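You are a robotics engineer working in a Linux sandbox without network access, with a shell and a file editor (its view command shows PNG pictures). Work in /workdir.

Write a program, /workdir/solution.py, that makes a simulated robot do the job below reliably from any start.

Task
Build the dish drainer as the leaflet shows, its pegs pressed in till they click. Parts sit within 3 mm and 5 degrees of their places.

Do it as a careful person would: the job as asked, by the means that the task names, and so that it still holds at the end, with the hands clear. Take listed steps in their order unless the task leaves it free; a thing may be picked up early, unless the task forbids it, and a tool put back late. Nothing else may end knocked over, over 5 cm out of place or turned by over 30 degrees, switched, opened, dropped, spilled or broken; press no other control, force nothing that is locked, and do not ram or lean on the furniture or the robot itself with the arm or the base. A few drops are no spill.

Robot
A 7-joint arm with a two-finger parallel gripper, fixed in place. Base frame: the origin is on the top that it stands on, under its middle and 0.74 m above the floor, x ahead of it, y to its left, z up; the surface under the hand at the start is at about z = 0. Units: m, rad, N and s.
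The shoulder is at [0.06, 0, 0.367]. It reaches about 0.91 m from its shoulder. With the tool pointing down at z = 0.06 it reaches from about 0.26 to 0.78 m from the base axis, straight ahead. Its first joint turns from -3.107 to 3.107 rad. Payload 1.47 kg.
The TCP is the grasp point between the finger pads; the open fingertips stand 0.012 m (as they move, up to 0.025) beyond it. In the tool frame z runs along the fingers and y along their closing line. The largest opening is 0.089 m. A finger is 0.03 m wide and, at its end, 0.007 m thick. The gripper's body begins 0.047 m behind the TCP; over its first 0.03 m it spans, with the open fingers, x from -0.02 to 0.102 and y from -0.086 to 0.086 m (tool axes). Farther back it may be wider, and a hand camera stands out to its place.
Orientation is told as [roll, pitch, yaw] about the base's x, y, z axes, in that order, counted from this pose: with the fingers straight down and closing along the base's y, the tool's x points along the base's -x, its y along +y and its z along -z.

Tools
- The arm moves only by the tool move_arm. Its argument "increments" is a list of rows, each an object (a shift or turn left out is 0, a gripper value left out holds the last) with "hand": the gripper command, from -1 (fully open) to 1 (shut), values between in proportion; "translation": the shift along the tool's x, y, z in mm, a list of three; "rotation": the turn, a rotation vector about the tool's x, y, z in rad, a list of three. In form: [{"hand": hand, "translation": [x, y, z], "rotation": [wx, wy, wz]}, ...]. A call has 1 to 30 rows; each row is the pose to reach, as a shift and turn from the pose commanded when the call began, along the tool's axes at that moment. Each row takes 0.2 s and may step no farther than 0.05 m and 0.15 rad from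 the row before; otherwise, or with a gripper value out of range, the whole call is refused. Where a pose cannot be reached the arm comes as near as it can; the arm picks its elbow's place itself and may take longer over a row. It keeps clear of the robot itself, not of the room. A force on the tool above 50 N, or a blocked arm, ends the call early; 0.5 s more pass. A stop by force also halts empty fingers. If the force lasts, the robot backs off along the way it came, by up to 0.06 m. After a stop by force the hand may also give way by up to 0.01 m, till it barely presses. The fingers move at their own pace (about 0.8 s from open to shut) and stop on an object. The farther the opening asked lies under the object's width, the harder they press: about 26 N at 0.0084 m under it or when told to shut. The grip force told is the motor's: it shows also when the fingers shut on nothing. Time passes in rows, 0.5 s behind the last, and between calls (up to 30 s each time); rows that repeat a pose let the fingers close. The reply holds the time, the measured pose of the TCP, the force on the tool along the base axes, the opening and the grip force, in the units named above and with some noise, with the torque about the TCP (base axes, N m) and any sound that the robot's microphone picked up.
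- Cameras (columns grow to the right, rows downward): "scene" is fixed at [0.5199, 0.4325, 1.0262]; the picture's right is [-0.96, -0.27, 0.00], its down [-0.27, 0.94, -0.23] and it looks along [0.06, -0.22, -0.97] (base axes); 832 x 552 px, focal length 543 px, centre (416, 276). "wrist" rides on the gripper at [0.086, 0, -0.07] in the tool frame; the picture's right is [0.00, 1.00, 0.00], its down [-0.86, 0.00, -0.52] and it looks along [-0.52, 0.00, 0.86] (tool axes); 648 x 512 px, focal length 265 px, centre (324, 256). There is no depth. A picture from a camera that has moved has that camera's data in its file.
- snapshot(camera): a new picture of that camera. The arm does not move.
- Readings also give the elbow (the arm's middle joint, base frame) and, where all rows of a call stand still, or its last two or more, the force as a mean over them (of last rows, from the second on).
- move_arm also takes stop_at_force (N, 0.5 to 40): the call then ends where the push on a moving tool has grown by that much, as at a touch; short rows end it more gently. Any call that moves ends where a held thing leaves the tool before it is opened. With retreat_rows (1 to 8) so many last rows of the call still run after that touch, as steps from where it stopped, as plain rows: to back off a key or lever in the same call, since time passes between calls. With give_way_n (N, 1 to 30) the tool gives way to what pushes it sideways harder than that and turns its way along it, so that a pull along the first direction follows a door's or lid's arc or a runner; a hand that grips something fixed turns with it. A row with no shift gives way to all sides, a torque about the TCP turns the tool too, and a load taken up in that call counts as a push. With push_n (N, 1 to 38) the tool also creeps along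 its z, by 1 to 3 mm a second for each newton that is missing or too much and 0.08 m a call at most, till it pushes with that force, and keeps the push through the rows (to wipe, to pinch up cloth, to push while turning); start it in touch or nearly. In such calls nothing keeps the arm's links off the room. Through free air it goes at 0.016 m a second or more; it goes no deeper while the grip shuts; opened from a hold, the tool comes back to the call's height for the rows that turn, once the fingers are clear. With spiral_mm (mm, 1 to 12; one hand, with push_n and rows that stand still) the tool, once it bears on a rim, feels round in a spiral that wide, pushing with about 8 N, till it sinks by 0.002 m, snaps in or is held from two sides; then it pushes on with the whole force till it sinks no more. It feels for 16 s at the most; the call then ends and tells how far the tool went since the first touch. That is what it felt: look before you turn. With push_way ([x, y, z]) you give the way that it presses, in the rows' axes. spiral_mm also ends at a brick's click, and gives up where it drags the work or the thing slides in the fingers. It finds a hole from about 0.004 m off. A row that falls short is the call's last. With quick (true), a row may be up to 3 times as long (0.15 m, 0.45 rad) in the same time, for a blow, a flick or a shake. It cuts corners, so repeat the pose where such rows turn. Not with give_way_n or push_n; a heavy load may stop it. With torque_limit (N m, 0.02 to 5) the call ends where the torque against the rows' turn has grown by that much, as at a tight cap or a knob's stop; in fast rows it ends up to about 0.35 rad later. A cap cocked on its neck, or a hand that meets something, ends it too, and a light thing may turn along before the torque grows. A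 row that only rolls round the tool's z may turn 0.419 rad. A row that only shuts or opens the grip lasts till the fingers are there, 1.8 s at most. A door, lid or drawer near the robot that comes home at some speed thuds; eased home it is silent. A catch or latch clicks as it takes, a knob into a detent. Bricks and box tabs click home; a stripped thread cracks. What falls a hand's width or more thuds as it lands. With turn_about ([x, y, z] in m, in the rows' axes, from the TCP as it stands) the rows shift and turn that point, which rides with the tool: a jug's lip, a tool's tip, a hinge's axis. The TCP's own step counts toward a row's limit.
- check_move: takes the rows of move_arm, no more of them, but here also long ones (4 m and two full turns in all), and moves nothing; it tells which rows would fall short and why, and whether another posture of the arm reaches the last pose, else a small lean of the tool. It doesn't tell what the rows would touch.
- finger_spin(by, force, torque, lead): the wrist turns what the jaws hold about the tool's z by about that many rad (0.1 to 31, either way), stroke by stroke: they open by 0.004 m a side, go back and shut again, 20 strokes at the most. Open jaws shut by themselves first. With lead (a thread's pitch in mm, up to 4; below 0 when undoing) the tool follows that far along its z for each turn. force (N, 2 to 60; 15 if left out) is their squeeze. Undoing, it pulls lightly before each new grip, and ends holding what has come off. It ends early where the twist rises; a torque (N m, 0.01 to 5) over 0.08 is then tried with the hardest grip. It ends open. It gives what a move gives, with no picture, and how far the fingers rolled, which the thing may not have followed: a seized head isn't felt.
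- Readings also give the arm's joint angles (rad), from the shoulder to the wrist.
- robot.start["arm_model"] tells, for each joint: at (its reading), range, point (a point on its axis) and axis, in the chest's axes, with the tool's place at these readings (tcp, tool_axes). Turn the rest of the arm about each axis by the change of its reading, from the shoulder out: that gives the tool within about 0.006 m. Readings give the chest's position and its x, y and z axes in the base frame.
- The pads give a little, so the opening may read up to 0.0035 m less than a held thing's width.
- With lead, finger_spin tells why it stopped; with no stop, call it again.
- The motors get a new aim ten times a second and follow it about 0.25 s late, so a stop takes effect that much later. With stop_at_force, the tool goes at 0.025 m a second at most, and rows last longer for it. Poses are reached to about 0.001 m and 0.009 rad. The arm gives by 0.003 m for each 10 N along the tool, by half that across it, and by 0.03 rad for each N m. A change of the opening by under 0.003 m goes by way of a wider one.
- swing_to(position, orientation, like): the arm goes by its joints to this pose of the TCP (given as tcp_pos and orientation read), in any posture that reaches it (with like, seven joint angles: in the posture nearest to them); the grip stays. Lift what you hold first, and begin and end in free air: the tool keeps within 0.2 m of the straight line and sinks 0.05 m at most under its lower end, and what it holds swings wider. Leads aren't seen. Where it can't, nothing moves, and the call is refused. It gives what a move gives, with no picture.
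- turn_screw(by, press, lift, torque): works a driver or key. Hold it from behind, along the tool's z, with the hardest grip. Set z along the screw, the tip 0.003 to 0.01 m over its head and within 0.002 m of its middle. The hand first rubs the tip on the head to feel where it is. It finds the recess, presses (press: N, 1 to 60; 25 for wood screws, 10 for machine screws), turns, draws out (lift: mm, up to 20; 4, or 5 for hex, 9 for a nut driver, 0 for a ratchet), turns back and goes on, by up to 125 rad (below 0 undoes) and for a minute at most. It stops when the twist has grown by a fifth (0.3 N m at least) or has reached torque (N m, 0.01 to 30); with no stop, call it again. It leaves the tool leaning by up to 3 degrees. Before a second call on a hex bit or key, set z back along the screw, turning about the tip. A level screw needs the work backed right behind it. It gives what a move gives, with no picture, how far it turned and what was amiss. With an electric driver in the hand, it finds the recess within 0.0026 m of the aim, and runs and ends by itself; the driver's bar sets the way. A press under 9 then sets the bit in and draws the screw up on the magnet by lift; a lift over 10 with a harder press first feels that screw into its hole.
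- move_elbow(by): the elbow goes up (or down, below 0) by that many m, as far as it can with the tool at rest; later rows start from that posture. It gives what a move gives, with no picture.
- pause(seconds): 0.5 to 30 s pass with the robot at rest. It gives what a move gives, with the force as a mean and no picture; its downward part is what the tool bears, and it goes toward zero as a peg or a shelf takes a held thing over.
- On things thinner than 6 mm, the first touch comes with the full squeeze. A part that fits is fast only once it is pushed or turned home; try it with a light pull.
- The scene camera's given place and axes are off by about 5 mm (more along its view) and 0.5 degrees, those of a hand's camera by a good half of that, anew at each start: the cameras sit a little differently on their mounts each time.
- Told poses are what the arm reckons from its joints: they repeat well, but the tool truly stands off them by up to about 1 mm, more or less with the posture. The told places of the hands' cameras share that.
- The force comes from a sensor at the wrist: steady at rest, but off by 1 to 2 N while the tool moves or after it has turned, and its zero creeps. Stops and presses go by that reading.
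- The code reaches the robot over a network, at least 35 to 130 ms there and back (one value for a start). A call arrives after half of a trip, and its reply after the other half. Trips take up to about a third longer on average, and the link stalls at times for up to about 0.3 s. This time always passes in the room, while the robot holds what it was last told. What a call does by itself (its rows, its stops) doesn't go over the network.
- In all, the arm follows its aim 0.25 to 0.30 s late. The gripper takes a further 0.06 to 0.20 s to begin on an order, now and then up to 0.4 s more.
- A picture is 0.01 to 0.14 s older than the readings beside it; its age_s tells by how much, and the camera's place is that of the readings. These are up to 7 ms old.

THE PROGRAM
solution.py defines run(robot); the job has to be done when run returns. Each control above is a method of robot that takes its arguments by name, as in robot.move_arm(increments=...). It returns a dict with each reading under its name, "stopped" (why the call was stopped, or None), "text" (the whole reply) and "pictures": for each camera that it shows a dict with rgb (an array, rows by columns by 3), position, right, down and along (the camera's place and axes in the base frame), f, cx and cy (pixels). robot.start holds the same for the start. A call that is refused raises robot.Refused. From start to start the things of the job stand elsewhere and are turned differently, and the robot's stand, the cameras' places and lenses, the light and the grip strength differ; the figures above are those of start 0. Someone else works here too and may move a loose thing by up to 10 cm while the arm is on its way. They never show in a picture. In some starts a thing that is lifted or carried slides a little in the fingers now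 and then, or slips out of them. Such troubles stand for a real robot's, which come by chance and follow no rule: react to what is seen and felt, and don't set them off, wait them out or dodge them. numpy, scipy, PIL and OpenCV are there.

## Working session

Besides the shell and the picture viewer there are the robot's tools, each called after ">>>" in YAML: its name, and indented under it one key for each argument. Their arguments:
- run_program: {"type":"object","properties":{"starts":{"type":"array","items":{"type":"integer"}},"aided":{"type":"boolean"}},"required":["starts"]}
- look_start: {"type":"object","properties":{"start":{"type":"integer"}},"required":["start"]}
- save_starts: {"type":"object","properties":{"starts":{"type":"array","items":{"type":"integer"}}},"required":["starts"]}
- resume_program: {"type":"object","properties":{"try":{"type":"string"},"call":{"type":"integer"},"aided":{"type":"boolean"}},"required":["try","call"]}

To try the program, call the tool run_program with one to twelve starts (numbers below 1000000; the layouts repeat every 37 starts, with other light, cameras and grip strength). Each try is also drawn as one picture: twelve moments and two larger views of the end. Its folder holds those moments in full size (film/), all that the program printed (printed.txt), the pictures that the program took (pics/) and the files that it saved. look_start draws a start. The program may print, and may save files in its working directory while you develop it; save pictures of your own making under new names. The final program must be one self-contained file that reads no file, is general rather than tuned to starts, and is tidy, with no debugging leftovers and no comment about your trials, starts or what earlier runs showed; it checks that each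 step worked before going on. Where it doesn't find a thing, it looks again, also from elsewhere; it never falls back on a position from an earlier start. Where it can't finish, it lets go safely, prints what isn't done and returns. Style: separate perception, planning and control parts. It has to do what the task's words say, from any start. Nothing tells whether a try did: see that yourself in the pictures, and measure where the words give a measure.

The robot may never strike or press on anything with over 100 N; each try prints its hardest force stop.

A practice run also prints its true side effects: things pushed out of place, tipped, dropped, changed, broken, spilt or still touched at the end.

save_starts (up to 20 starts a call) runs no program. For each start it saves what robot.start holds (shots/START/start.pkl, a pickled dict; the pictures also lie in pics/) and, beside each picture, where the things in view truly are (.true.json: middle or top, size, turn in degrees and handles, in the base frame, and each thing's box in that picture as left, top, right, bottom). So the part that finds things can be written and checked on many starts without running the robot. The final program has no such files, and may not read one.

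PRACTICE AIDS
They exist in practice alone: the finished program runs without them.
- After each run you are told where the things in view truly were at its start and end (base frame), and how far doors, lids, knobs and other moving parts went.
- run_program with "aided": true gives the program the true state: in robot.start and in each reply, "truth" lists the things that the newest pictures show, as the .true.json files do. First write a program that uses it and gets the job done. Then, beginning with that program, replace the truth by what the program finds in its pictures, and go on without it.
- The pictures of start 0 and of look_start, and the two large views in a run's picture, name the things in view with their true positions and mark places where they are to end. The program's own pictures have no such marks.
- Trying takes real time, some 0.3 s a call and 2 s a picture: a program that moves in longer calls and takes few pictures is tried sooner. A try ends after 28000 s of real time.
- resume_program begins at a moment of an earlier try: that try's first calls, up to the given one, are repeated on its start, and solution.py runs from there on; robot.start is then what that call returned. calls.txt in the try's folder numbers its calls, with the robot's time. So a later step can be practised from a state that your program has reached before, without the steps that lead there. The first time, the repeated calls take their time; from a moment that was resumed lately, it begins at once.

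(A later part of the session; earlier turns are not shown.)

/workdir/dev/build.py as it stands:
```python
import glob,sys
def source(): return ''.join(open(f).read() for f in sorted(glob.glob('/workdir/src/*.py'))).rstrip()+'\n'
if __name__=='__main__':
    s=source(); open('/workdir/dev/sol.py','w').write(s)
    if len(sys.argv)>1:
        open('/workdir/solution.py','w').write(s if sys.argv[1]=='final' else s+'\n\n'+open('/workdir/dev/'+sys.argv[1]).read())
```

View /workdir/runs/015_start12/film.png

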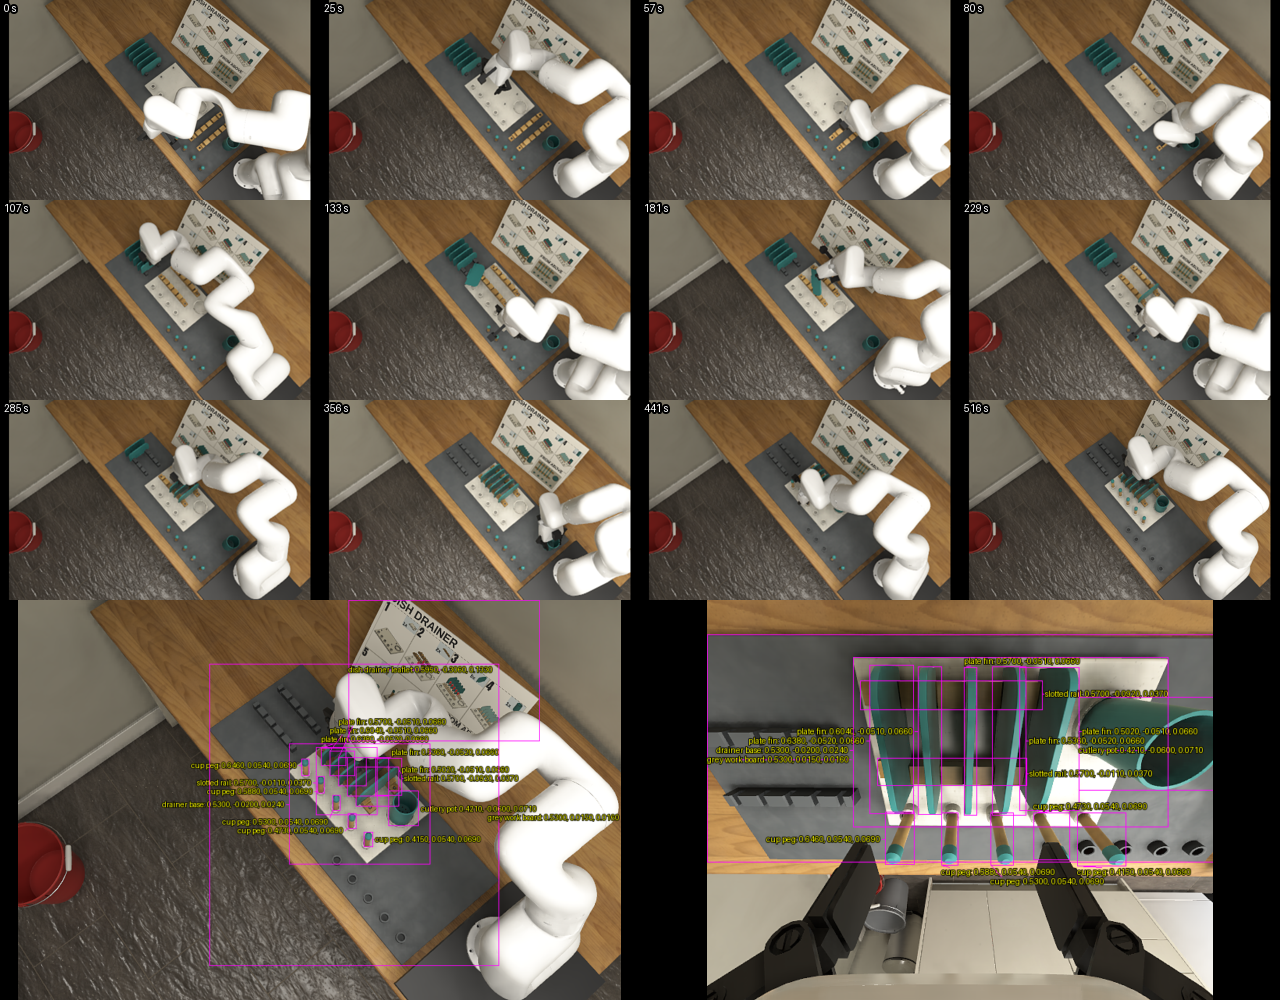

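```bash
cd /workdir; ls; wc -l src/*; ls runs | tail -20; cat dev/mk.sh; cat /tmp/ed.py
```

```text
dev
pics
runs
shots
solution.py
src
start0
  110 src/00_head.py
  242 src/10_kit.py
   27 src/15_hand.py
  213 src/20_vision.py
  174 src/25_search.py
  215 src/28_scene.py
  410 src/40_plan.py
  162 src/60_control.py
  346 src/80_job.py
 1899 total
013_start49
013_start51
013_start57
013_start59
014_start22
014_start3
014_start42
014_start47
014_start48
014_start51
014_start6
014_start8
015_start0
015_start1
015_start10
015_start12
015_start13
015_start4
015_start5
015_start9
#!/bin/sh
# mk.sh MAX SEED EARLY POOL
cd /workdir/dev; (cat hooks.py; echo "INJ_MAX=$1; INJ_SEED=$2; INJ_EARLY=$3; INJ_POOL=$4"; cat inject.py) > hooks_inj.py; ./py build.py hooks_inj.py; ./py -c "import ast;ast.parse(open('/workdir/solution.py').read())"
import sys
def sub(f,a,b,n=1):
    p='/workdir/src/'+f; s=open(p).read()
    assert s.count(a)>=1,(f,a[:60]); assert n!=1 or s.count(a)==1,(f,a[:60],s.count(a))
    open(p,'w').write(s.replace(a,b))
def between(f,a,b,new):
    p='/workdir/src/'+f; s=open(p).read(); i=s.index(a); j=s.index(b,i)
    open(p,'w').write(s[:i]+new+s[j:])
```

```bash
cd /workdir; cat src/00_head.py src/10_kit.py src/15_hand.py
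```

```text
"""Builds the dish drainer: rails on their studs, fins in the slots, pot in its ring, pegs clicked home.

The file has five parts: geometry, the kit (shapes and seats of the parts), perception (fits
those shapes to pictures of the wrist camera), planning (grasps and paths) and control.
"""
import contextlib
import functools
import heapq
import itertools
import math

import cv2
import numpy as np
from scipy.spatial.transform import Rotation

# ======================================================================================
# Geometry: poses are 4 x 4 matrices, lengths are in m
# ======================================================================================

MM = 0.001
DEG = math.pi / 180
X, Y, Z = np.eye(3)
FINGERS_DOWN = np.diag([-1.0, 1.0, -1.0])


def unit(v):
    return v / np.maximum(np.linalg.norm(v, axis=-1, keepdims=True), 1e-12)


def turn(rotvec):
    return Rotation.from_rotvec(rotvec).as_matrix()


def rotvec_of(rotation):
    return Rotation.from_matrix(rotation).as_rotvec()


def turn_between(a, b):
    """The smallest rotation that takes direction a to direction b."""
    axis = np.cross(a, b)
    return turn(unit(axis) * math.atan2(np.linalg.norm(axis), np.dot(a, b)))


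def angle_between(a, b):
    return math.atan2(np.linalg.norm(np.cross(a, b)), np.dot(a, b))


def frame(position=(0, 0, 0), rotation=np.eye(3)):
    pose = np.eye(4)
    pose[:3, :3], pose[:3, 3] = rotation, position
    return pose


def squared_up(pose):
    """The pose with the rounding errors taken out of its rotation."""
    return frame(pose[:3, 3], Rotation.from_matrix(pose[:3, :3]).as_matrix())


def inverse(pose):
    return frame(-pose[:3, :3].T @ pose[:3, 3], pose[:3, :3].T)


def apply(pose, points):
    return np.asarray(points) @ pose[:3, :3].T + pose[:3, 3]


def shifted(pose, offset):
    return frame(pose[:3, 3] + offset, pose[:3, :3])


def turned(pose, rotation, pivot):
    return frame(pivot + rotation @ (pose[:3, 3] - pivot), rotation @ pose[:3, :3])


def box(x, y, z):
    """A box as its lower and upper corner, from three ranges in mm."""
    return np.sort(np.array([x, y, z], float), axis=1).T * MM


def box_distance(boxes, points):
    """Signed distance of each point from the nearest box."""
    out = np.maximum(boxes[:, None, 0] - points, points - boxes[:, None, 1])
    return (np.linalg.norm(np.maximum(out, 0), axis=2) + np.minimum(out.max(axis=2), 0)).min(axis=0)


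def box_corners(boxes):
    return np.array([corner for low, high in boxes for corner in itertools.product(*zip(low, high))])


def box_skin(boxes, spacing):
    """Points on the surfaces of boxes."""
    skins = []
    for low, high in boxes:
        counts = np.ceil((high - low) / spacing).astype(int)
        index = np.indices(counts + 1).reshape(3, -1).T
        index = index[((index == 0) | (index == counts)).any(axis=1)]
        skins.append(low + index / counts * (high - low))
    return np.concatenate(skins)


def boxes_block(boxes, eye, points, shrink):
    """Tells for each point whether a box, made smaller by shrink, stands between it and the eye."""
    span = points - eye
    span = np.where(np.abs(span) < 1e-9, 1e-9, span)
    low = (boxes[:, None, 0] + shrink - eye) / span
    high = (boxes[:, None, 1] - shrink - eye) / span
    enter, leave = np.minimum(low, high).max(axis=2), np.maximum(low, high).min(axis=2)
    return ((enter < leave) & (enter < 1) & (leave > 0)).any(axis=0)


# ======================================================================================
# The kit: shapes (given in mm, z up as assembled) and where each part belongs on the base
# ======================================================================================

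EDGE_SPACING = 4.0


def edge_rows(points, along, face_a, face_b, radius=0.0):
    """Edge samples: place, direction, the normals of the two faces, radius of a round side."""
    columns = [np.broadcast_to(c, points.shape) for c in (points * MM, along, face_a, face_b)]
    return np.column_stack(columns + [np.full(len(points), radius * MM)])


def line_edge(start, end, face_a, face_b, radius=0.0):
    start, end = np.array(start, float), np.array(end, float)
    count = round(np.linalg.norm(end - start) / EDGE_SPACING)
    share = (np.arange(count)[:, None] + 0.5) / max(count, 1)
    return edge_rows(start + share * (end - start), unit(end - start), face_a, face_b, radius)


def circle_edge(x, y, z, radius, face=Z, wall=False):
    """A circle on a face; with wall it also shows from the side, as the rim of a cylinder."""
    count = max(12, round(2 * math.pi * radius / EDGE_SPACING))
    angles = np.arange(count) * 2 * math.pi / count
    out = np.column_stack([np.cos(angles), np.sin(angles), np.zeros(count)])
    return edge_rows(np.array([x, y, z]) + radius * out, np.cross(Z, out), face, out if wall else face)


def round_sides(x, y, low, high, radius):
    """The two outlines of an upright cylinder, which move round it with the eye."""
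    return np.vstack([line_edge((x, y, low), (x, y, high), 0 * Z, 0 * Z, r) for r in (radius, -radius)])


def prism_edges(outline, u, v, low, high):
    """Edges of an anticlockwise outline in the plane (u, v), drawn out along u x v."""
    w = np.cross(u, v)
    corners = np.array(outline, float) @ np.array([u, v])
    ahead = np.roll(corners, -1, axis=0)
    walls = np.cross(unit(ahead - corners), w)
    rows = []
    for i, (start, end) in enumerate(zip(corners, ahead)):
        rows += [line_edge(start + h * w, end + h * w, side * w, walls[i]) for h, side in ((low, -1), (high, 1))]
        if np.cross(walls[i - 1], walls[i]) @ w > 0.5:
            rows.append(line_edge(start + low * w, start + high * w, walls[i - 1], walls[i]))
    return np.vstack(rows)


def arc(x, y, radius, first, last):
    steps = max(2, round(radius * abs(last - first) * DEG / EDGE_SPACING))
    return [(x + radius * math.cos(a), y + radius * math.sin(a)) for a in np.linspace(first, last, steps + 1) * DEG]


def round_boxes(x, y, low, high, radius):
    """Three crossed boxes that fill a cylinder."""
    return [box((x - a * radius, x + a * radius), (y - b * radius, y + b * radius), (low, high))
            for a, b in ((0.96, 0.3), (0.71, 0.71), (0.3, 0.96))]


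class Shape:
    """What a thing looks like (edges, coloured spots) and what room it takes (boxes).

    The first spot is the one that searches go by; rests are the ways in which it can lie;
    small boxes can be bumped into but hide nothing.
    """

    def __init__(self, name, boxes, edges=(), spots=(), symmetry=1, rests=(), small=()):
        self.name, self.symmetry = name, symmetry
        self.boxes = np.array(boxes)
        self.skin = box_skin([*boxes, *small], 5 * MM)
        self.bounds = np.array([[self.skin.min(axis=0), self.skin.max(axis=0)]])
        self.middle = self.bounds[0].mean(axis=0)
        self.edges = np.vstack(edges) if len(edges) else None
        self.spots = np.array([spot[1:] for spot in spots], float).reshape(-1, 3) * MM
        self.colours = np.array([spot[0] for spot in spots], int)
        self.rests = [turn(rotvec) for rotvec in rests]


TEAL, WOOD, WHITE = range(3)
ROUND = 0
UPRIGHT = 0 * Z

BOARD_THICKNESS = 8 * MM
BASE_THICKNESS = 15
SOCKETS = [(x, 74) for x in (116, 58, 0, -58, -116)]
SOCKET_HEIGHT = 16
RING = (-110, -40)
RING_HEIGHT = 10
RAIL_ROWS = (-71, 9)
RAIL_MIDDLE = 40
STUD_OFFSET = 92
STUD_HEIGHT = 12
SLOTS = (-68, -34, 0, 34, 68)
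SLOT_FLOOR = 12


def base_shape():
    outline = [point for quarter, (x, y) in enumerate(((1, 1), (-1, 1), (-1, -1), (1, -1)))
               for point in arc(148.6 * x, 98.7 * y, 3, 90 * quarter, 90 * quarter + 90)]
    edges = [prism_edges(outline, X, Y, -BASE_THICKNESS, -1.2), circle_edge(*RING, RING_HEIGHT, 33.9),
             circle_edge(*RING, RING_HEIGHT - 2, 29.6)]
    boxes = [box((-152, 152), (-102, 102), (-BASE_THICKNESS, -0.6))]
    for x, y in SOCKETS:
        edges += [circle_edge(x, y, SOCKET_HEIGHT, 11.9), circle_edge(x, y, SOCKET_HEIGHT - 1.3, 7.3)]
        boxes += round_boxes(x, y, -2, SOCKET_HEIGHT - 1.3, 12)
    small = [box((x - 3, x + 3), (y - 3, y + 3), (0, RING_HEIGHT)) for x, y in arc(*RING, 32, 0, 360)[::2]]
    small += [box((x - 4, x + 4), (y - 4, y + 4), (0, STUD_HEIGHT)) for y in RAIL_ROWS
              for x in (RAIL_MIDDLE - STUD_OFFSET, RAIL_MIDDLE + STUD_OFFSET)]
    spots = [(WHITE, x, y, 0) for x in (0, -70, 70, -140, 140) for y in (0, -45, 45, -93, 95)]
    return Shape("base", boxes, edges, spots, rests=[UPRIGHT], small=small)


def rail_shape():
    outline = [(-104, 0), (104, 0), (104, 12), (82.8, 12), (82.8, 28)]
    for x in SLOTS[::-1]:
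        outline += [(x + 5, 28), (x + 3.2, 26.2), (x + 3.2, 12), (x - 3.2, 12), (x - 3.2, 26.2), (x - 5, 28)]
    outline += [(-82.8, 28), (-82.8, 12), (-104, 12)]
    edges = [prism_edges(outline, X, Z, -11, 11)]
    edges += [circle_edge(x, 0, z, 4.4, face) for x in (-STUD_OFFSET, STUD_OFFSET) for z, face in ((12, Z), (0, -Z))]
    walls = [-82.8] + [x + side for x in SLOTS for side in (-3.4, 3.4)] + [82.8]
    boxes = [box((-104, 104), (-11, 11), (0, 12))] + [box(walls[i:i + 2], (-11, 11), (10, 28)) for i in range(0, 12, 2)]
    spots = [(WOOD, x, 0, 7) for x in (0, -51, 51, -100, 100)] + [(WOOD, x, 0, 21) for x in (-77, -51, -17, 17, 51, 77)]
    return Shape("rail", boxes, edges, spots, 2, [UPRIGHT, X * 90 * DEG, X * 180 * DEG])


def fin_shape():
    outline = [(-62, 0), (-28.3, 0), (-28.3, -5), (-25.3, -8), (25.3, -8), (28.3, -5), (28.3, 0), (62, 0)]
    outline += arc(46, 53.5, 16, 0, 90) + arc(-32, 39.5, 30, 90, 180)
    boxes = [box((-3, 3), span, heights) for span, heights in
             (((-62, 62), (0, 44)), ((-54, 60), (0, 60)), ((-37, 49), (0, 69.5)), ((-28, 28), (-8, 2)))]
    spots = [(TEAL, 0, y, z) for y in (0, -23, 25, -46, 51) for z in (42, 22, 60)]
    return Shape("fin", boxes, [prism_edges(outline, Y, Z, -2.9, 2.9)], spots, 1, [UPRIGHT, Y * 90 * DEG, -Y * 90 * DEG])


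def pot_shape():
    edges = [circle_edge(0, 0, 95, 29, wall=True), circle_edge(0, 0, 95, 26), circle_edge(0, 0, 0, 29, -Z, wall=True),
             round_sides(0, 0, 0, 95, 29.1)]
    spots = [(TEAL, x, y, z) for x, y in ((0, 0), (22, 0), (0, 22), (-22, 0), (0, -22)) for z in (48, 15, 82)]
    return Shape("pot", round_boxes(0, 0, 0, 95, 29), edges, spots, ROUND, [UPRIGHT, X * 90 * DEG])


def peg_shape():
    edges = [round_sides(0, 0, 2, 75, 6.9), round_sides(0, 0, 75, 88, 7.8), circle_edge(0, 0, 92, 3.9, wall=True),
             circle_edge(0, 0, 88, 7.8, wall=True), circle_edge(0, 0, 75, 7.8, -Z, wall=True), circle_edge(0, 0, 1, 6.5, -Z, wall=True)]
    spots = [(TEAL, 0, 0, z) for z in (84, 81, 87)] + [(WOOD, 0, 0, z) for z in (25, 40, 55)]
    boxes = round_boxes(0, 0, 0, 75, 7) + round_boxes(0, 0, 75, 90, 7.8)
    return Shape("peg", boxes, edges, spots, ROUND, [UPRIGHT, X * 90 * DEG])


BASE, RAIL, FIN, POT, PEG = base_shape(), rail_shape(), fin_shape(), pot_shape(), peg_shape()


COMB_HEIGHT = 15
COMB = Shape("comb", [box((-13, 13), (side * 33, side * 51), (-9, COMB_HEIGHT)) for side in (-1, 1)])
PEG_HOLDER = Shape("peg holder", round_boxes(0, 0, 0, 14, 12))
HOLDERS = {FIN: COMB, PEG: PEG_HOLDER}
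STEPS = {RAIL: 2, FIN: 5, POT: 1, PEG: 5}


class Seat:
    """A part's place in the base's frame; entry is how far above it the part first meets its guide."""

    def __init__(self, shape, place, entry, rotation=np.eye(3)):
        self.shape, self.pose, self.entry = shape, frame(np.array(place) * MM, rotation), entry * MM


SEATS = ([Seat(RAIL, (RAIL_MIDDLE, y, 0), STUD_HEIGHT) for y in RAIL_ROWS]
         + [Seat(FIN, (RAIL_MIDDLE + x, sum(RAIL_ROWS) / 2, SLOT_FLOOR), 16) for x in SLOTS]
         + [Seat(POT, (*RING, 0), RING_HEIGHT)]
         + [Seat(PEG, (x, y, 0.5), SOCKET_HEIGHT) for x, y in SOCKETS])


def on_board(shape, x, y, rotation):
    """A place on the bare board beside the base, for a part that is turned in a given way."""
    middle, lowest = rotation @ shape.middle / MM, (shape.skin @ rotation[2]).min() / MM
    return Seat(shape, (x - middle[0], y - middle[1], -BASE_THICKNESS - lowest), 0, rotation)


def on_comb(slot, tilt, face):
    """A fin lying across a slot of the comb with its top edge towards the base, the other edge raised by tilt."""
    inward = slot[:3, 0] * -np.sign(slot[:3, 0] @ slot[:3, 3])
    top = inward * math.cos(tilt) - Z * math.sin(tilt)
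    normal = face * (Z * math.cos(tilt) + inward * math.sin(tilt))
    rotation = np.column_stack([normal, np.cross(top, normal), top])
    place = slot[:3, 3] - rotation @ FIN.middle * [1, 1, 0] + Z * (COMB_HEIGHT * MM - (FIN.skin @ rotation[2]).min())
    return Seat(FIN, place / MM, 0, rotation)


# Places on the board for a part that no single grip takes to its seat, best first.
# A rail is left leaning past its balance, so that it settles on the next of its sides.
STOPOVERS = {
    RAIL: [on_board(RAIL, x, 135, turn(X * tilt * DEG)) for tilt in (35, 130, 90) for x in (60, 140)],
    FIN: [on_board(FIN, x, 145, turn(Z * spin * DEG) @ turn(Y * roll * DEG))
          for x in (200, 140) for spin in (90, -90) for roll in (90, -90)],
    POT: [on_board(POT, 190, 138, rotation) for rotation in (np.eye(3), turn(-Y * 90 * DEG))],
    PEG: [on_board(PEG, 190, 138, turn(-Y * 90 * DEG))]}


class Body:
    """A shape at a pose in the robot's base frame."""

    def __init__(self, shape, pose):
        self.shape, self.pose = shape, pose

    @property
    def middle(self):
        return apply(self.pose, self.shape.middle)

    def skin(self):
        return apply(self.pose, self.shape.skin)

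    def distance(self, points):
        return box_distance(self.shape.boxes, apply(inverse(self.pose), points))

    def hides(self, eye, points, shrink):
        back = inverse(self.pose)
        eye, points = apply(back, eye), apply(back, points)
        hidden = boxes_block(self.shape.bounds, eye, points, min(shrink, 0))
        if hidden.any():
            hidden[hidden] = boxes_block(self.shape.boxes, eye, points[hidden], shrink)
        return hidden

    def overlaps(self, other):
        return (other.distance(self.skin()) < 0.5 * MM).mean() > 0.25


def nearest_twin(shape, pose, like):
    """Of the poses in which a shape looks just as in this one, the one turned most like another."""
    own = pose[:3, :3].T @ like[:3, :3]
    spin = math.atan2(own[1, 0] - own[0, 1], own[0, 0] + own[1, 1])
    if shape.symmetry != ROUND:
        sector = 2 * math.pi / shape.symmetry
        spin = round(spin / sector) * sector
    return pose @ frame(rotation=turn(Z * spin))


def misfit(body, pose):
    """How far a body is off a pose: the shift of its middle in that pose's axes, and the angle."""
    off = inverse(nearest_twin(body.shape, pose, body.pose)) @ body.pose
    shift = pose[:3, :3].T @ (body.middle - apply(pose, body.shape.middle))
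    return shift, np.linalg.norm(rotvec_of(off[:3, :3]))


FULL_OPENING = 0.0888


def fingertip_reach(opening):
    """How far the fingertips stand beyond the TCP; they swing forward as they close."""
    return math.sqrt(0.055 ** 2 - (opening / 2 - 0.009) ** 2) - 0.030


def finger_boxes(opening):
    """Pads, fingers and links in the tool frame."""
    half, tip = opening / 2 / MM, fingertip_reach(opening) / MM
    boxes = []
    for side in (-1, 1):
        boxes += [box((-16, 16), (side * half, side * (half + 7.5)), (tip - 11, tip)),
                  box((-16, 16), (side * half, side * (half + 12.5)), (tip - 45, tip - 10)),
                  box((-14, 14), (side * (half + 2), side * (half + 22)), (tip - 58, tip - 40)),
                  box((-9, 9), (side * (half + 2), side * (half + 36)), (-47, tip - 54)),
                  box((-9, 9), (side * half, side * (54 + 0.72 * half)), (-60, -37))]
    return boxes


HOUSING = [box((-23, 23), (-55, 55), (-65, -47)), box((-38, 38), (-55, 55), (-160, -62)),
           box((-56, -30), (-19, 19), (-126, -87)), box((76, 112), (-16, 16), (-104, -64)),
           box((30, 105), (-14, 14), (-150, -90))]
WRIST = [box((-48, 48), (-48, 48), (-300, -160))]
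```

```bash
cd /workdir; cat src/20_vision.py src/25_search.py
```

```text
# ======================================================================================
# Perception
# ======================================================================================

DIRECTIONS = 8


class View:
    """One picture of the wrist camera, with the maps that the searches and fits read."""

    def __init__(self, picture, tool, opening, mount):
        axes = np.column_stack([picture[key] for key in ("right", "down", "along")])
        self.told = frame(picture["position"], Rotation.from_matrix(axes).as_matrix())
        self.tool, self.mount = tool, mount
        self.f = float(picture["f"])
        self.centre = np.array([picture["cx"], picture["cy"]], float) - 0.5
        rgb = cv2.GaussianBlur(np.asarray(picture["rgb"], np.float32), (0, 0), 0.7)
        self.size = np.array(rgb.shape[1::-1])
        self.tensor = self._edge_tensor(rgb)
        self.free = self._beside_hand(opening)
        self._colours = self._colour_maps(rgb.reshape(-1, 3))

    @property
    def pose(self):
        return self.told @ self.mount.error

    def project(self, points):
        """Pixels of points in the base frame, and the same points in the camera's frame."""
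        local = apply(inverse(self.pose), points)
        return self.pixels(local), local

    def pixels(self, local):
        return local[..., :2] * (self.f / np.maximum(local[..., 2:], 0.005)) + self.centre

    def cells(self, pixels):
        """Flat indices of pixels into the maps; those outside land on the border, which isn't free."""
        u = np.clip(pixels[..., 0] + 0.5, 0, self.size[0] - 1).astype(np.int32)
        v = np.clip(pixels[..., 1] + 0.5, 0, self.size[1] - 1).astype(np.int32)
        return v * self.size[0] + u

    def colour(self, which, cells):
        """How much the cells look teal, wooden or white, from 0 to 1."""
        return self._colours[which, cells] / np.float32(255)

    def nearness(self, direction, cells):
        """How near the cells are to an edge that runs in one of several directions, from 0 to 1."""
        return self._nearness[direction, cells] / np.float32(255)

    @staticmethod
    def _edge_tensor(rgb):
        dx = cv2.Scharr(rgb, cv2.CV_32F, 1, 0) / 32
        dy = cv2.Scharr(rgb, cv2.CV_32F, 0, 1) / 32
        level = cv2.GaussianBlur(rgb.mean(axis=2), (0, 0), 4) + 25
        return np.dstack([(dx * dx - dy * dy).mean(axis=2), 2 * (dx * dy).mean(axis=2), level])

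    def _colour_maps(self, rgb):
        """The colours are judged with the camera's cast taken out."""
        some = rgb[self.free][::7]
        top = some.max(axis=1)
        greys = np.vstack([some[(np.ptp(some, axis=1) < 0.2 * top) & (top > 50) & (top < 245)], np.ones((50, 3))])
        red, green, blue = (rgb / np.median(greys / greys[:, 1:2], axis=0).astype(np.float32)).T
        teal = ramp((green - red) / (green + red + 20), 0.045, 0.13)
        wood = ramp((red - blue) / (red + blue + 20), 0.10, 0.19) * ramp(red - green, 0, 5)
        white = ramp(green / np.percentile(green, 97), 0.55, 0.75) * (1 - np.maximum(teal, wood))
        return (np.array([teal, wood, white]) * 255).astype(np.uint8)

    def _nearness(self):
        maps = []
        for angle in np.arange(DIRECTIONS) * 2 * math.pi / DIRECTIONS:
            across = -self.tensor[..., 0] * math.cos(angle) - self.tensor[..., 1] * math.sin(angle)
            aligned = ramp(across / (np.hypot(self.tensor[..., 0], self.tensor[..., 1]) + 1e-6), 0.6, 0.9)
            strength = edge_weight(np.sqrt(np.maximum(across, 0)) / self.tensor[..., 2]) * aligned
            spread = cv2.GaussianBlur(cv2.dilate(strength, np.ones((3, 3), np.uint8)), (0, 0), 1.5)
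            maps.append((spread.ravel() * 255).astype(np.uint8))
        return np.array(maps)

    def _beside_hand(self, opening):
        free = np.zeros(self.size[::-1], np.uint8)
        free[3:-3, 3:-3] = 1
        for part in finger_boxes(opening) + [box((-25, 25), (-57, 57), (-65, -44.5))]:
            pixels, _ = self.project(apply(self.tool, box_corners([part])))
            cv2.fillConvexPoly(free, cv2.convexHull(np.clip(pixels, -4000, 4000).astype(np.int32)), 0)
        return cv2.erode(free, np.ones((5, 5), np.uint8)).ravel().astype(bool)

    def edges_across(self, pixels, normals, reach, keep=3):
        """The strongest edges within reach along each normal: offsets in pixels, and weights."""
        steps = np.arange(-reach - 1, reach + 1.1, 0.5)
        where = (pixels[:, None] + steps[:, None] * normals[:, None]).astype(np.float32)
        tensor = cv2.remap(self.tensor, where[..., 0], where[..., 1], cv2.INTER_CUBIC, borderMode=cv2.BORDER_REPLICATE)
        nx, ny = normals[:, :1], normals[:, 1:]
        slope = np.sqrt(np.maximum(tensor[..., 0] * (nx * nx - ny * ny) + tensor[..., 1] * 2 * nx * ny, 0))
        before, here, after = slope[:, :-2], slope[:, 1:-1], slope[:, 2:]
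        peak = (here > before) & (here >= after) & self.free[self.cells(where[:, 1:-1])]
        weight = np.where(peak, edge_weight(here / tensor[:, 1:-1, 2]), 0)
        offset = steps[1:-1] + 0.25 * (after - before) / np.maximum(2 * here - before - after, 1e-6)
        best = np.argsort(-weight, axis=1)[:, :keep]
        weight = np.take_along_axis(weight, best, 1)
        return np.where(weight > 0, np.take_along_axis(offset, best, 1), 0), weight


def ramp(values, low, high):
    return np.clip((values - low) / (high - low), 0, 1)


def edge_weight(contrast):
    """From 0 for grain and texture to 1 for a clear edge."""
    return contrast ** 3 / (contrast ** 3 + 0.03 ** 3)


class Mount:
    """How the wrist camera truly sits, relative to its told place."""

    def __init__(self):
        self.error = np.eye(4)


def outline_samples(shape, eyes, rows=slice(None)):
    """Edge points of a shape as seen from eyes (in its own frame), and whether they face them."""
    edges = shape.edges[rows]
    points, along, face_a, face_b, radius = edges[:, 0:3], edges[:, 3:6], edges[:, 6:9], edges[:, 9:12], edges[:, 12:]
    sight = eyes[..., None, :] - points
    facing = ((sight * face_a).sum(axis=-1) >= 0) | ((sight * face_b).sum(axis=-1) >= 0)
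    if radius.any():
        points = points + radius * unit(np.cross(along, sight))
    return np.broadcast_to(points, sight.shape), along, facing


class Trace:
    """The edges of a body that show in a view, paired with the picture's edges near them."""

    def __init__(self, body, view, others, reach):
        self.body, self.view = body, view
        eye = view.pose[:3, 3]
        points, along, facing = outline_samples(body.shape, apply(inverse(body.pose), eye))
        world = apply(body.pose, points)
        pixels, local = view.project(world)
        step = view.project(apply(body.pose, points + along * MM))[0] - pixels
        length = np.linalg.norm(step, axis=1)
        shows = facing & view.free[view.cells(pixels)] & (local[:, 2] > 0.02) & (length * local[:, 2] > 0.15 * MM * view.f)
        index = np.flatnonzero(shows)
        for blocker, shrink in [(body, 0.8 * MM)] + [(other, -0.5 * MM) for other in others]:
            index = index[~blocker.hides(eye, world[index], shrink)]
        self.index, self.points, self.pixels = index, points[index], pixels[index]
        self.normals = unit(step[index]) @ np.array([[0.0, 1.0], [-1.0, 0.0]])
        self.share = np.minimum(length[index] * EDGE_SPACING / 5, 1)
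        self.offsets, self.weights = np.zeros((2, 0, 1))
        if len(index):
            self.offsets, self.weights = view.edges_across(self.pixels, self.normals, reach)

    def support(self, blur=0.9):
        """How much of the outline lies on edges of the picture, and how much of it shows."""
        on_edge = (self.weights * np.exp(-0.5 * (self.offsets / blur) ** 2)).max(axis=1)
        return on_edge @ self.share, self.share.sum()

    def equations(self, blur):
        """Misses in pixels, their weights and their slopes by a shift and turn of body and camera."""
        view, camera = self.view, self.view.pose
        world = apply(self.body.pose, self.points)
        pixels, local = view.project(world)
        misses = ((pixels - self.pixels) * self.normals).sum(axis=1)[:, None] - self.offsets
        belief = self.weights * np.exp(-0.5 * (misses / blur) ** 2)
        belief /= belief.sum(axis=1, keepdims=True) + 0.25
        weight = belief.sum(axis=1)
        miss = (belief * misses).sum(axis=1) / np.maximum(weight, 1e-12)
        depth = local[:, 2:]
        slope = np.hstack([self.normals, -(self.normals * local[:, :2] / depth).sum(axis=1, keepdims=True)]) * view.f / depth
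        push = slope @ camera[:3, :3].T
        by_body = np.hstack([push, np.cross(world - self.body.middle, push)])
        return miss, weight * self.share, by_body, -np.hstack([slope, np.cross(local, slope)])


def freedom(shift, swing, axes=np.eye(3)):
    """How far a body may be from its guess: spreads in mm along and in degrees about the axes."""
    basis = np.zeros((6, 6))
    basis[:3, :3] = axes * np.multiply(shift, MM)
    basis[3:, 3:] = axes * np.multiply(swing, DEG)
    return basis


def fit(body, views, others, leeway, reach=6, mount=None):
    """Moves the body (and the camera's mount, if given) till its edges lie on those of the views."""
    basis = np.zeros((12, 12))
    basis[:6, :6] = leeway
    if mount:
        basis[6:, 6:] = freedom(3, 0.35)
    guess, pivot, state = body.pose, body.middle, np.zeros(12)
    seat = mount.error if mount else None
    blurs = [0.8, 0.8]
    while blurs[0] < reach / 2.5:
        blurs.insert(0, blurs[0] * 1.7)
    for blur in blurs:
        traces = [Trace(body, view, others, math.ceil(2.5 * blur)) for view in views]
        for _ in range(4):
            normal, right = np.eye(12), -state
            for trace in traces:
                miss, weight, by_body, by_camera = trace.equations(blur)
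                slopes = np.hstack([by_body, by_camera]) @ basis
                weighted = slopes.T * (weight / (1 + blur ** 2))
                normal, right = normal + weighted @ slopes, right - weighted @ miss
            state = state + np.linalg.solve(normal, right)
            change = basis @ state
            body.pose = shifted(turned(guess, turn(change[3:6]), pivot), change[:3])
            if mount:
                mount.error = seat @ frame(change[6:9], turn(change[9:]))


def edge_support(body, views, others):
    """The share of the body's visible outline that lies on edges of the pictures."""
    found, shown = np.sum([Trace(body, view, others, 3).support() for view in views], axis=0)
    return found / (shown + 5)


def colour_support(body, views, others):
    """The share of the body's visible spots that have the colour they should."""
    spots, found, shown = apply(body.pose, body.shape.spots), 0, 0
    for view in views:
        cells = view.cells(view.project(spots)[0])
        shows = view.free[cells]
        for other in others:
            shows = shows & ~other.hides(view.pose[:3, 3], spots, 0)
        found, shown = found + view.colour(body.shape.colours, cells) @ shows, shown + shows.sum()
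    return (found + 0.7) / (shown + 1)


def likeness(body, views, others):
    return edge_support(body, views, others) * colour_support(body, views, others)


class Guesses:
    """Many poses of one shape, scored together against pictures."""

    def __init__(self, shape, places, rotations):
        self.shape, self.places, self.rotations = shape, places, rotations

    def take(self, index):
        return Guesses(self.shape, self.places[index], self.rotations[index])

    def best(self, scores, count):
        return self.take(np.argsort(-scores)[:count])

    def body(self, i):
        return Body(self.shape, frame(self.places[i] - self.rotations[i] @ self.shape.spots[0], self.rotations[i]))

    def _seen_from(self, view, points):
        """Batches of the guesses that lie in a view: indices, rotations and origins in its frame."""
        pixels, places = view.project(self.places)
        inside = (np.abs(pixels - view.centre) < view.size * 0.56).all(axis=1) & (places[:, 2] < 0.55)
        batch = 40000 // points
        inside = np.flatnonzero(inside)
        for index in (inside[i:i + batch] for i in range(0, len(inside), batch)):
            rotations = view.pose[:3, :3].T @ self.rotations[index]
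            yield index, rotations.transpose(0, 2, 1), places[index] - rotations @ self.shape.spots[0]

    def colour_scores(self, views):
        found, shown = np.zeros((2, len(self.places)))
        for view in views:
            for index, back, origins in self._seen_from(view, len(self.shape.spots)):
                cells = view.cells(view.pixels(self.shape.spots @ back + origins[:, None]))
                found[index] += (view.colour(self.shape.colours, cells) * view.free[cells]).sum(axis=1)
                shown[index] += view.free[cells].sum(axis=1)
        return found / (shown + 0.1 * len(self.shape.spots))

    def edge_scores(self, views, samples):
        rows = np.linspace(0, len(self.shape.edges) - 1, min(samples, len(self.shape.edges))).astype(int)
        found, shown = np.zeros((2, len(self.places)))
        for view in views:
            for index, back, origins in self._seen_from(view, len(rows)):
                points, along, facing = outline_samples(self.shape, -(back @ origins[..., None])[..., 0], rows)
                local, along = points @ back + origins[:, None], along @ back
                run = along[..., :2] * local[..., 2:] - local[..., :2] * along[..., 2:]
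                way = np.rint(np.arctan2(run[..., 1], run[..., 0]) * DIRECTIONS / math.pi).astype(int) % DIRECTIONS
                cells = view.cells(view.pixels(local))
                shows = facing & view.free[cells]
                found[index] += (view.nearness(way, cells) * shows).sum(axis=1)
                shown[index] += shows.sum(axis=1)
        return found / (shown + 0.25 * len(rows))

    def scores(self, views, samples):
        return self.colour_scores(views) * self.edge_scores(views, samples)

    def leaders(self, scores, count, spacing=12 * MM):
        """The best guesses that differ clearly from each other."""
        chosen, left = [], np.argsort(-scores)
        spots = self.places[:, None] + (self.shape.spots - self.shape.spots[0]) @ self.rotations.transpose(0, 2, 1)
        while len(left) and len(chosen) < count:
            chosen.append(left[0])
            apart = np.linalg.norm(spots[left, :, None] - spots[left[0]], axis=3).min(axis=2).max(axis=1)
            left = left[apart > spacing]
        return self.take(np.array(chosen, int))

    def varied(self, tries, scale, random):
        """Each guess, followed by small random changes of it."""
        many = self.take(np.repeat(np.arange(len(self.places)), tries))
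        changes = random.normal(size=(len(many.places), 6)) * scale
        changes[::tries] = 0
        return Guesses(self.shape, many.places + changes[:, :3] * 2.5 * MM, turn(changes[:, 3:] * 4 * DEG) @ many.rotations)

    def polished(self, views, random, rounds=(1.0, 0.7, 0.4), tries=60):
        """Each guess moved to the best of many small random changes, several times over."""
        now = self
        for scale in rounds if len(self.places) else ():
            many = now.varied(tries, scale, random)
            now = many.take(many.scores(views, 60).reshape(-1, tries).argmax(axis=1) + np.arange(len(now.places)) * tries)
        return now


def coloured_places(points, colour, views, known):
    """The points that have a colour in the pictures and that no known body accounts for."""
    for body in known:
        near = np.flatnonzero(np.linalg.norm(points - body.middle, axis=1) < 0.2)
        points = np.delete(points, near[body.distance(points[near]) < 1.5 * MM], axis=0)
    right, wrong = np.zeros((2, len(points)))
    for view in views:
        cells = view.cells(view.project(points)[0])
        right += view.colour(colour, cells) * view.free[cells]
        wrong += (1 - view.colour(colour, cells)) * view.free[cells]
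    keep = np.flatnonzero((right > 0.7) & (right > 0.4 * wrong))
    points, right, wrong = points[keep], *np.zeros((2, len(keep)))
    for view in views:
        cells = view.cells(view.project(points)[0])
        shows = view.free[cells]
        for body in known:
            index = np.flatnonzero(shows)
            shows[index] = ~body.hides(view.pose[:3, 3], points[index], 0)
        right += view.colour(colour, cells) * shows
        wrong += (1 - view.colour(colour, cells)) * shows
    return points[(right > 0.7) & (right > 2.5 * wrong)]


def near_edges(points, views):
    """The points that show near clear edges, as those inside a thing do and those of a bare top don't."""
    near, shown = np.zeros((2, len(points)))
    for view in views:
        contrast = np.sqrt(np.hypot(view.tensor[..., 0], view.tensor[..., 1])) / view.tensor[..., 2]
        busy = cv2.dilate(ramp(contrast, 0.05, 0.09), np.ones((17, 17), np.uint8)).ravel()
        cells = view.cells(view.project(points)[0])
        near, shown = near + busy[cells] * view.free[cells], shown + view.free[cells]
    return points[near > 0.75 * shown]


def work_area(spacing):
    """A level grid over all that lies within the arm's reach."""
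    grid = np.mgrid[0.1:0.97:spacing, -0.6:0.6:spacing, 0:1].reshape(3, -1).T
    return grid[np.linalg.norm(grid, axis=1) < 0.97]


def resting_guesses(shape, rest, level, views, known):
    """Poses of a shape that lies on a level in one of its steady ways."""
    height = level - ((shape.skin - shape.spots[0]) @ rest[2]).min()
    places = work_area(10 * MM if shape is BASE else 4 * MM) + height * Z
    places = coloured_places(places, shape.colours[0], views, known)
    if shape.colours[0] == WOOD:
        places = near_edges(places, views)
    span = 360 if shape.symmetry == 1 or rest[2, 2] ** 2 < 0.5 else 180 if shape.symmetry == 2 else 1
    rotations = turn(np.outer(np.arange(0, span, 5) * DEG, Z)) @ rest
    return Guesses(shape, np.repeat(places, len(rotations), axis=0), np.tile(rotations, (len(places), 1, 1)))


def strewn_guesses(shape, level, views, known, random):
    """Poses of a shape that may lean on anything: random ones, bred over several rounds."""
    places = np.concatenate([coloured_places(work_area(6 * MM) + (level + height) * Z, shape.colours[0], views, known)
                             for height in np.arange(3, 125, 7) * MM])
    if shape.colours[0] == WOOD:
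        places = near_edges(places, views)
    count = min(120000, 1000 * len(places))
    if not count:
        return Guesses(shape, places, np.zeros((0, 3, 3)))
    rests = np.array(shape.rests)[random.integers(len(shape.rests), size=count)]
    tilts = random.normal(size=(count, 3)) * random.choice([10, 25, 70], size=(count, 1)) * DEG
    rotations = turn(np.outer(random.uniform(0, 2 * math.pi, count), Z)) @ turn(tilts) @ rests
    guesses = Guesses(shape, places[random.integers(len(places), size=count)], rotations)
    guesses = guesses.best(guesses.colour_scores(views), 12000)
    for scale, keep in ((2.5, 1500), (1.8, 600), (1.2, 200)):
        guesses = guesses.best(guesses.scores(views, 40), keep).varied(12000 // keep, scale, random)
    return guesses


def shortlist(guesses, views, count):
    """Narrows many guesses down to a few, with ever more thorough scores."""
    colour = guesses.colour_scores(views)
    guesses = guesses.best(colour, min(40000, (colour > 0.55).sum()))
    guesses = guesses.best(guesses.scores(views, 24), 5000)
    scores = guesses.scores(views, 100)
    return guesses.leaders(scores, count)
```

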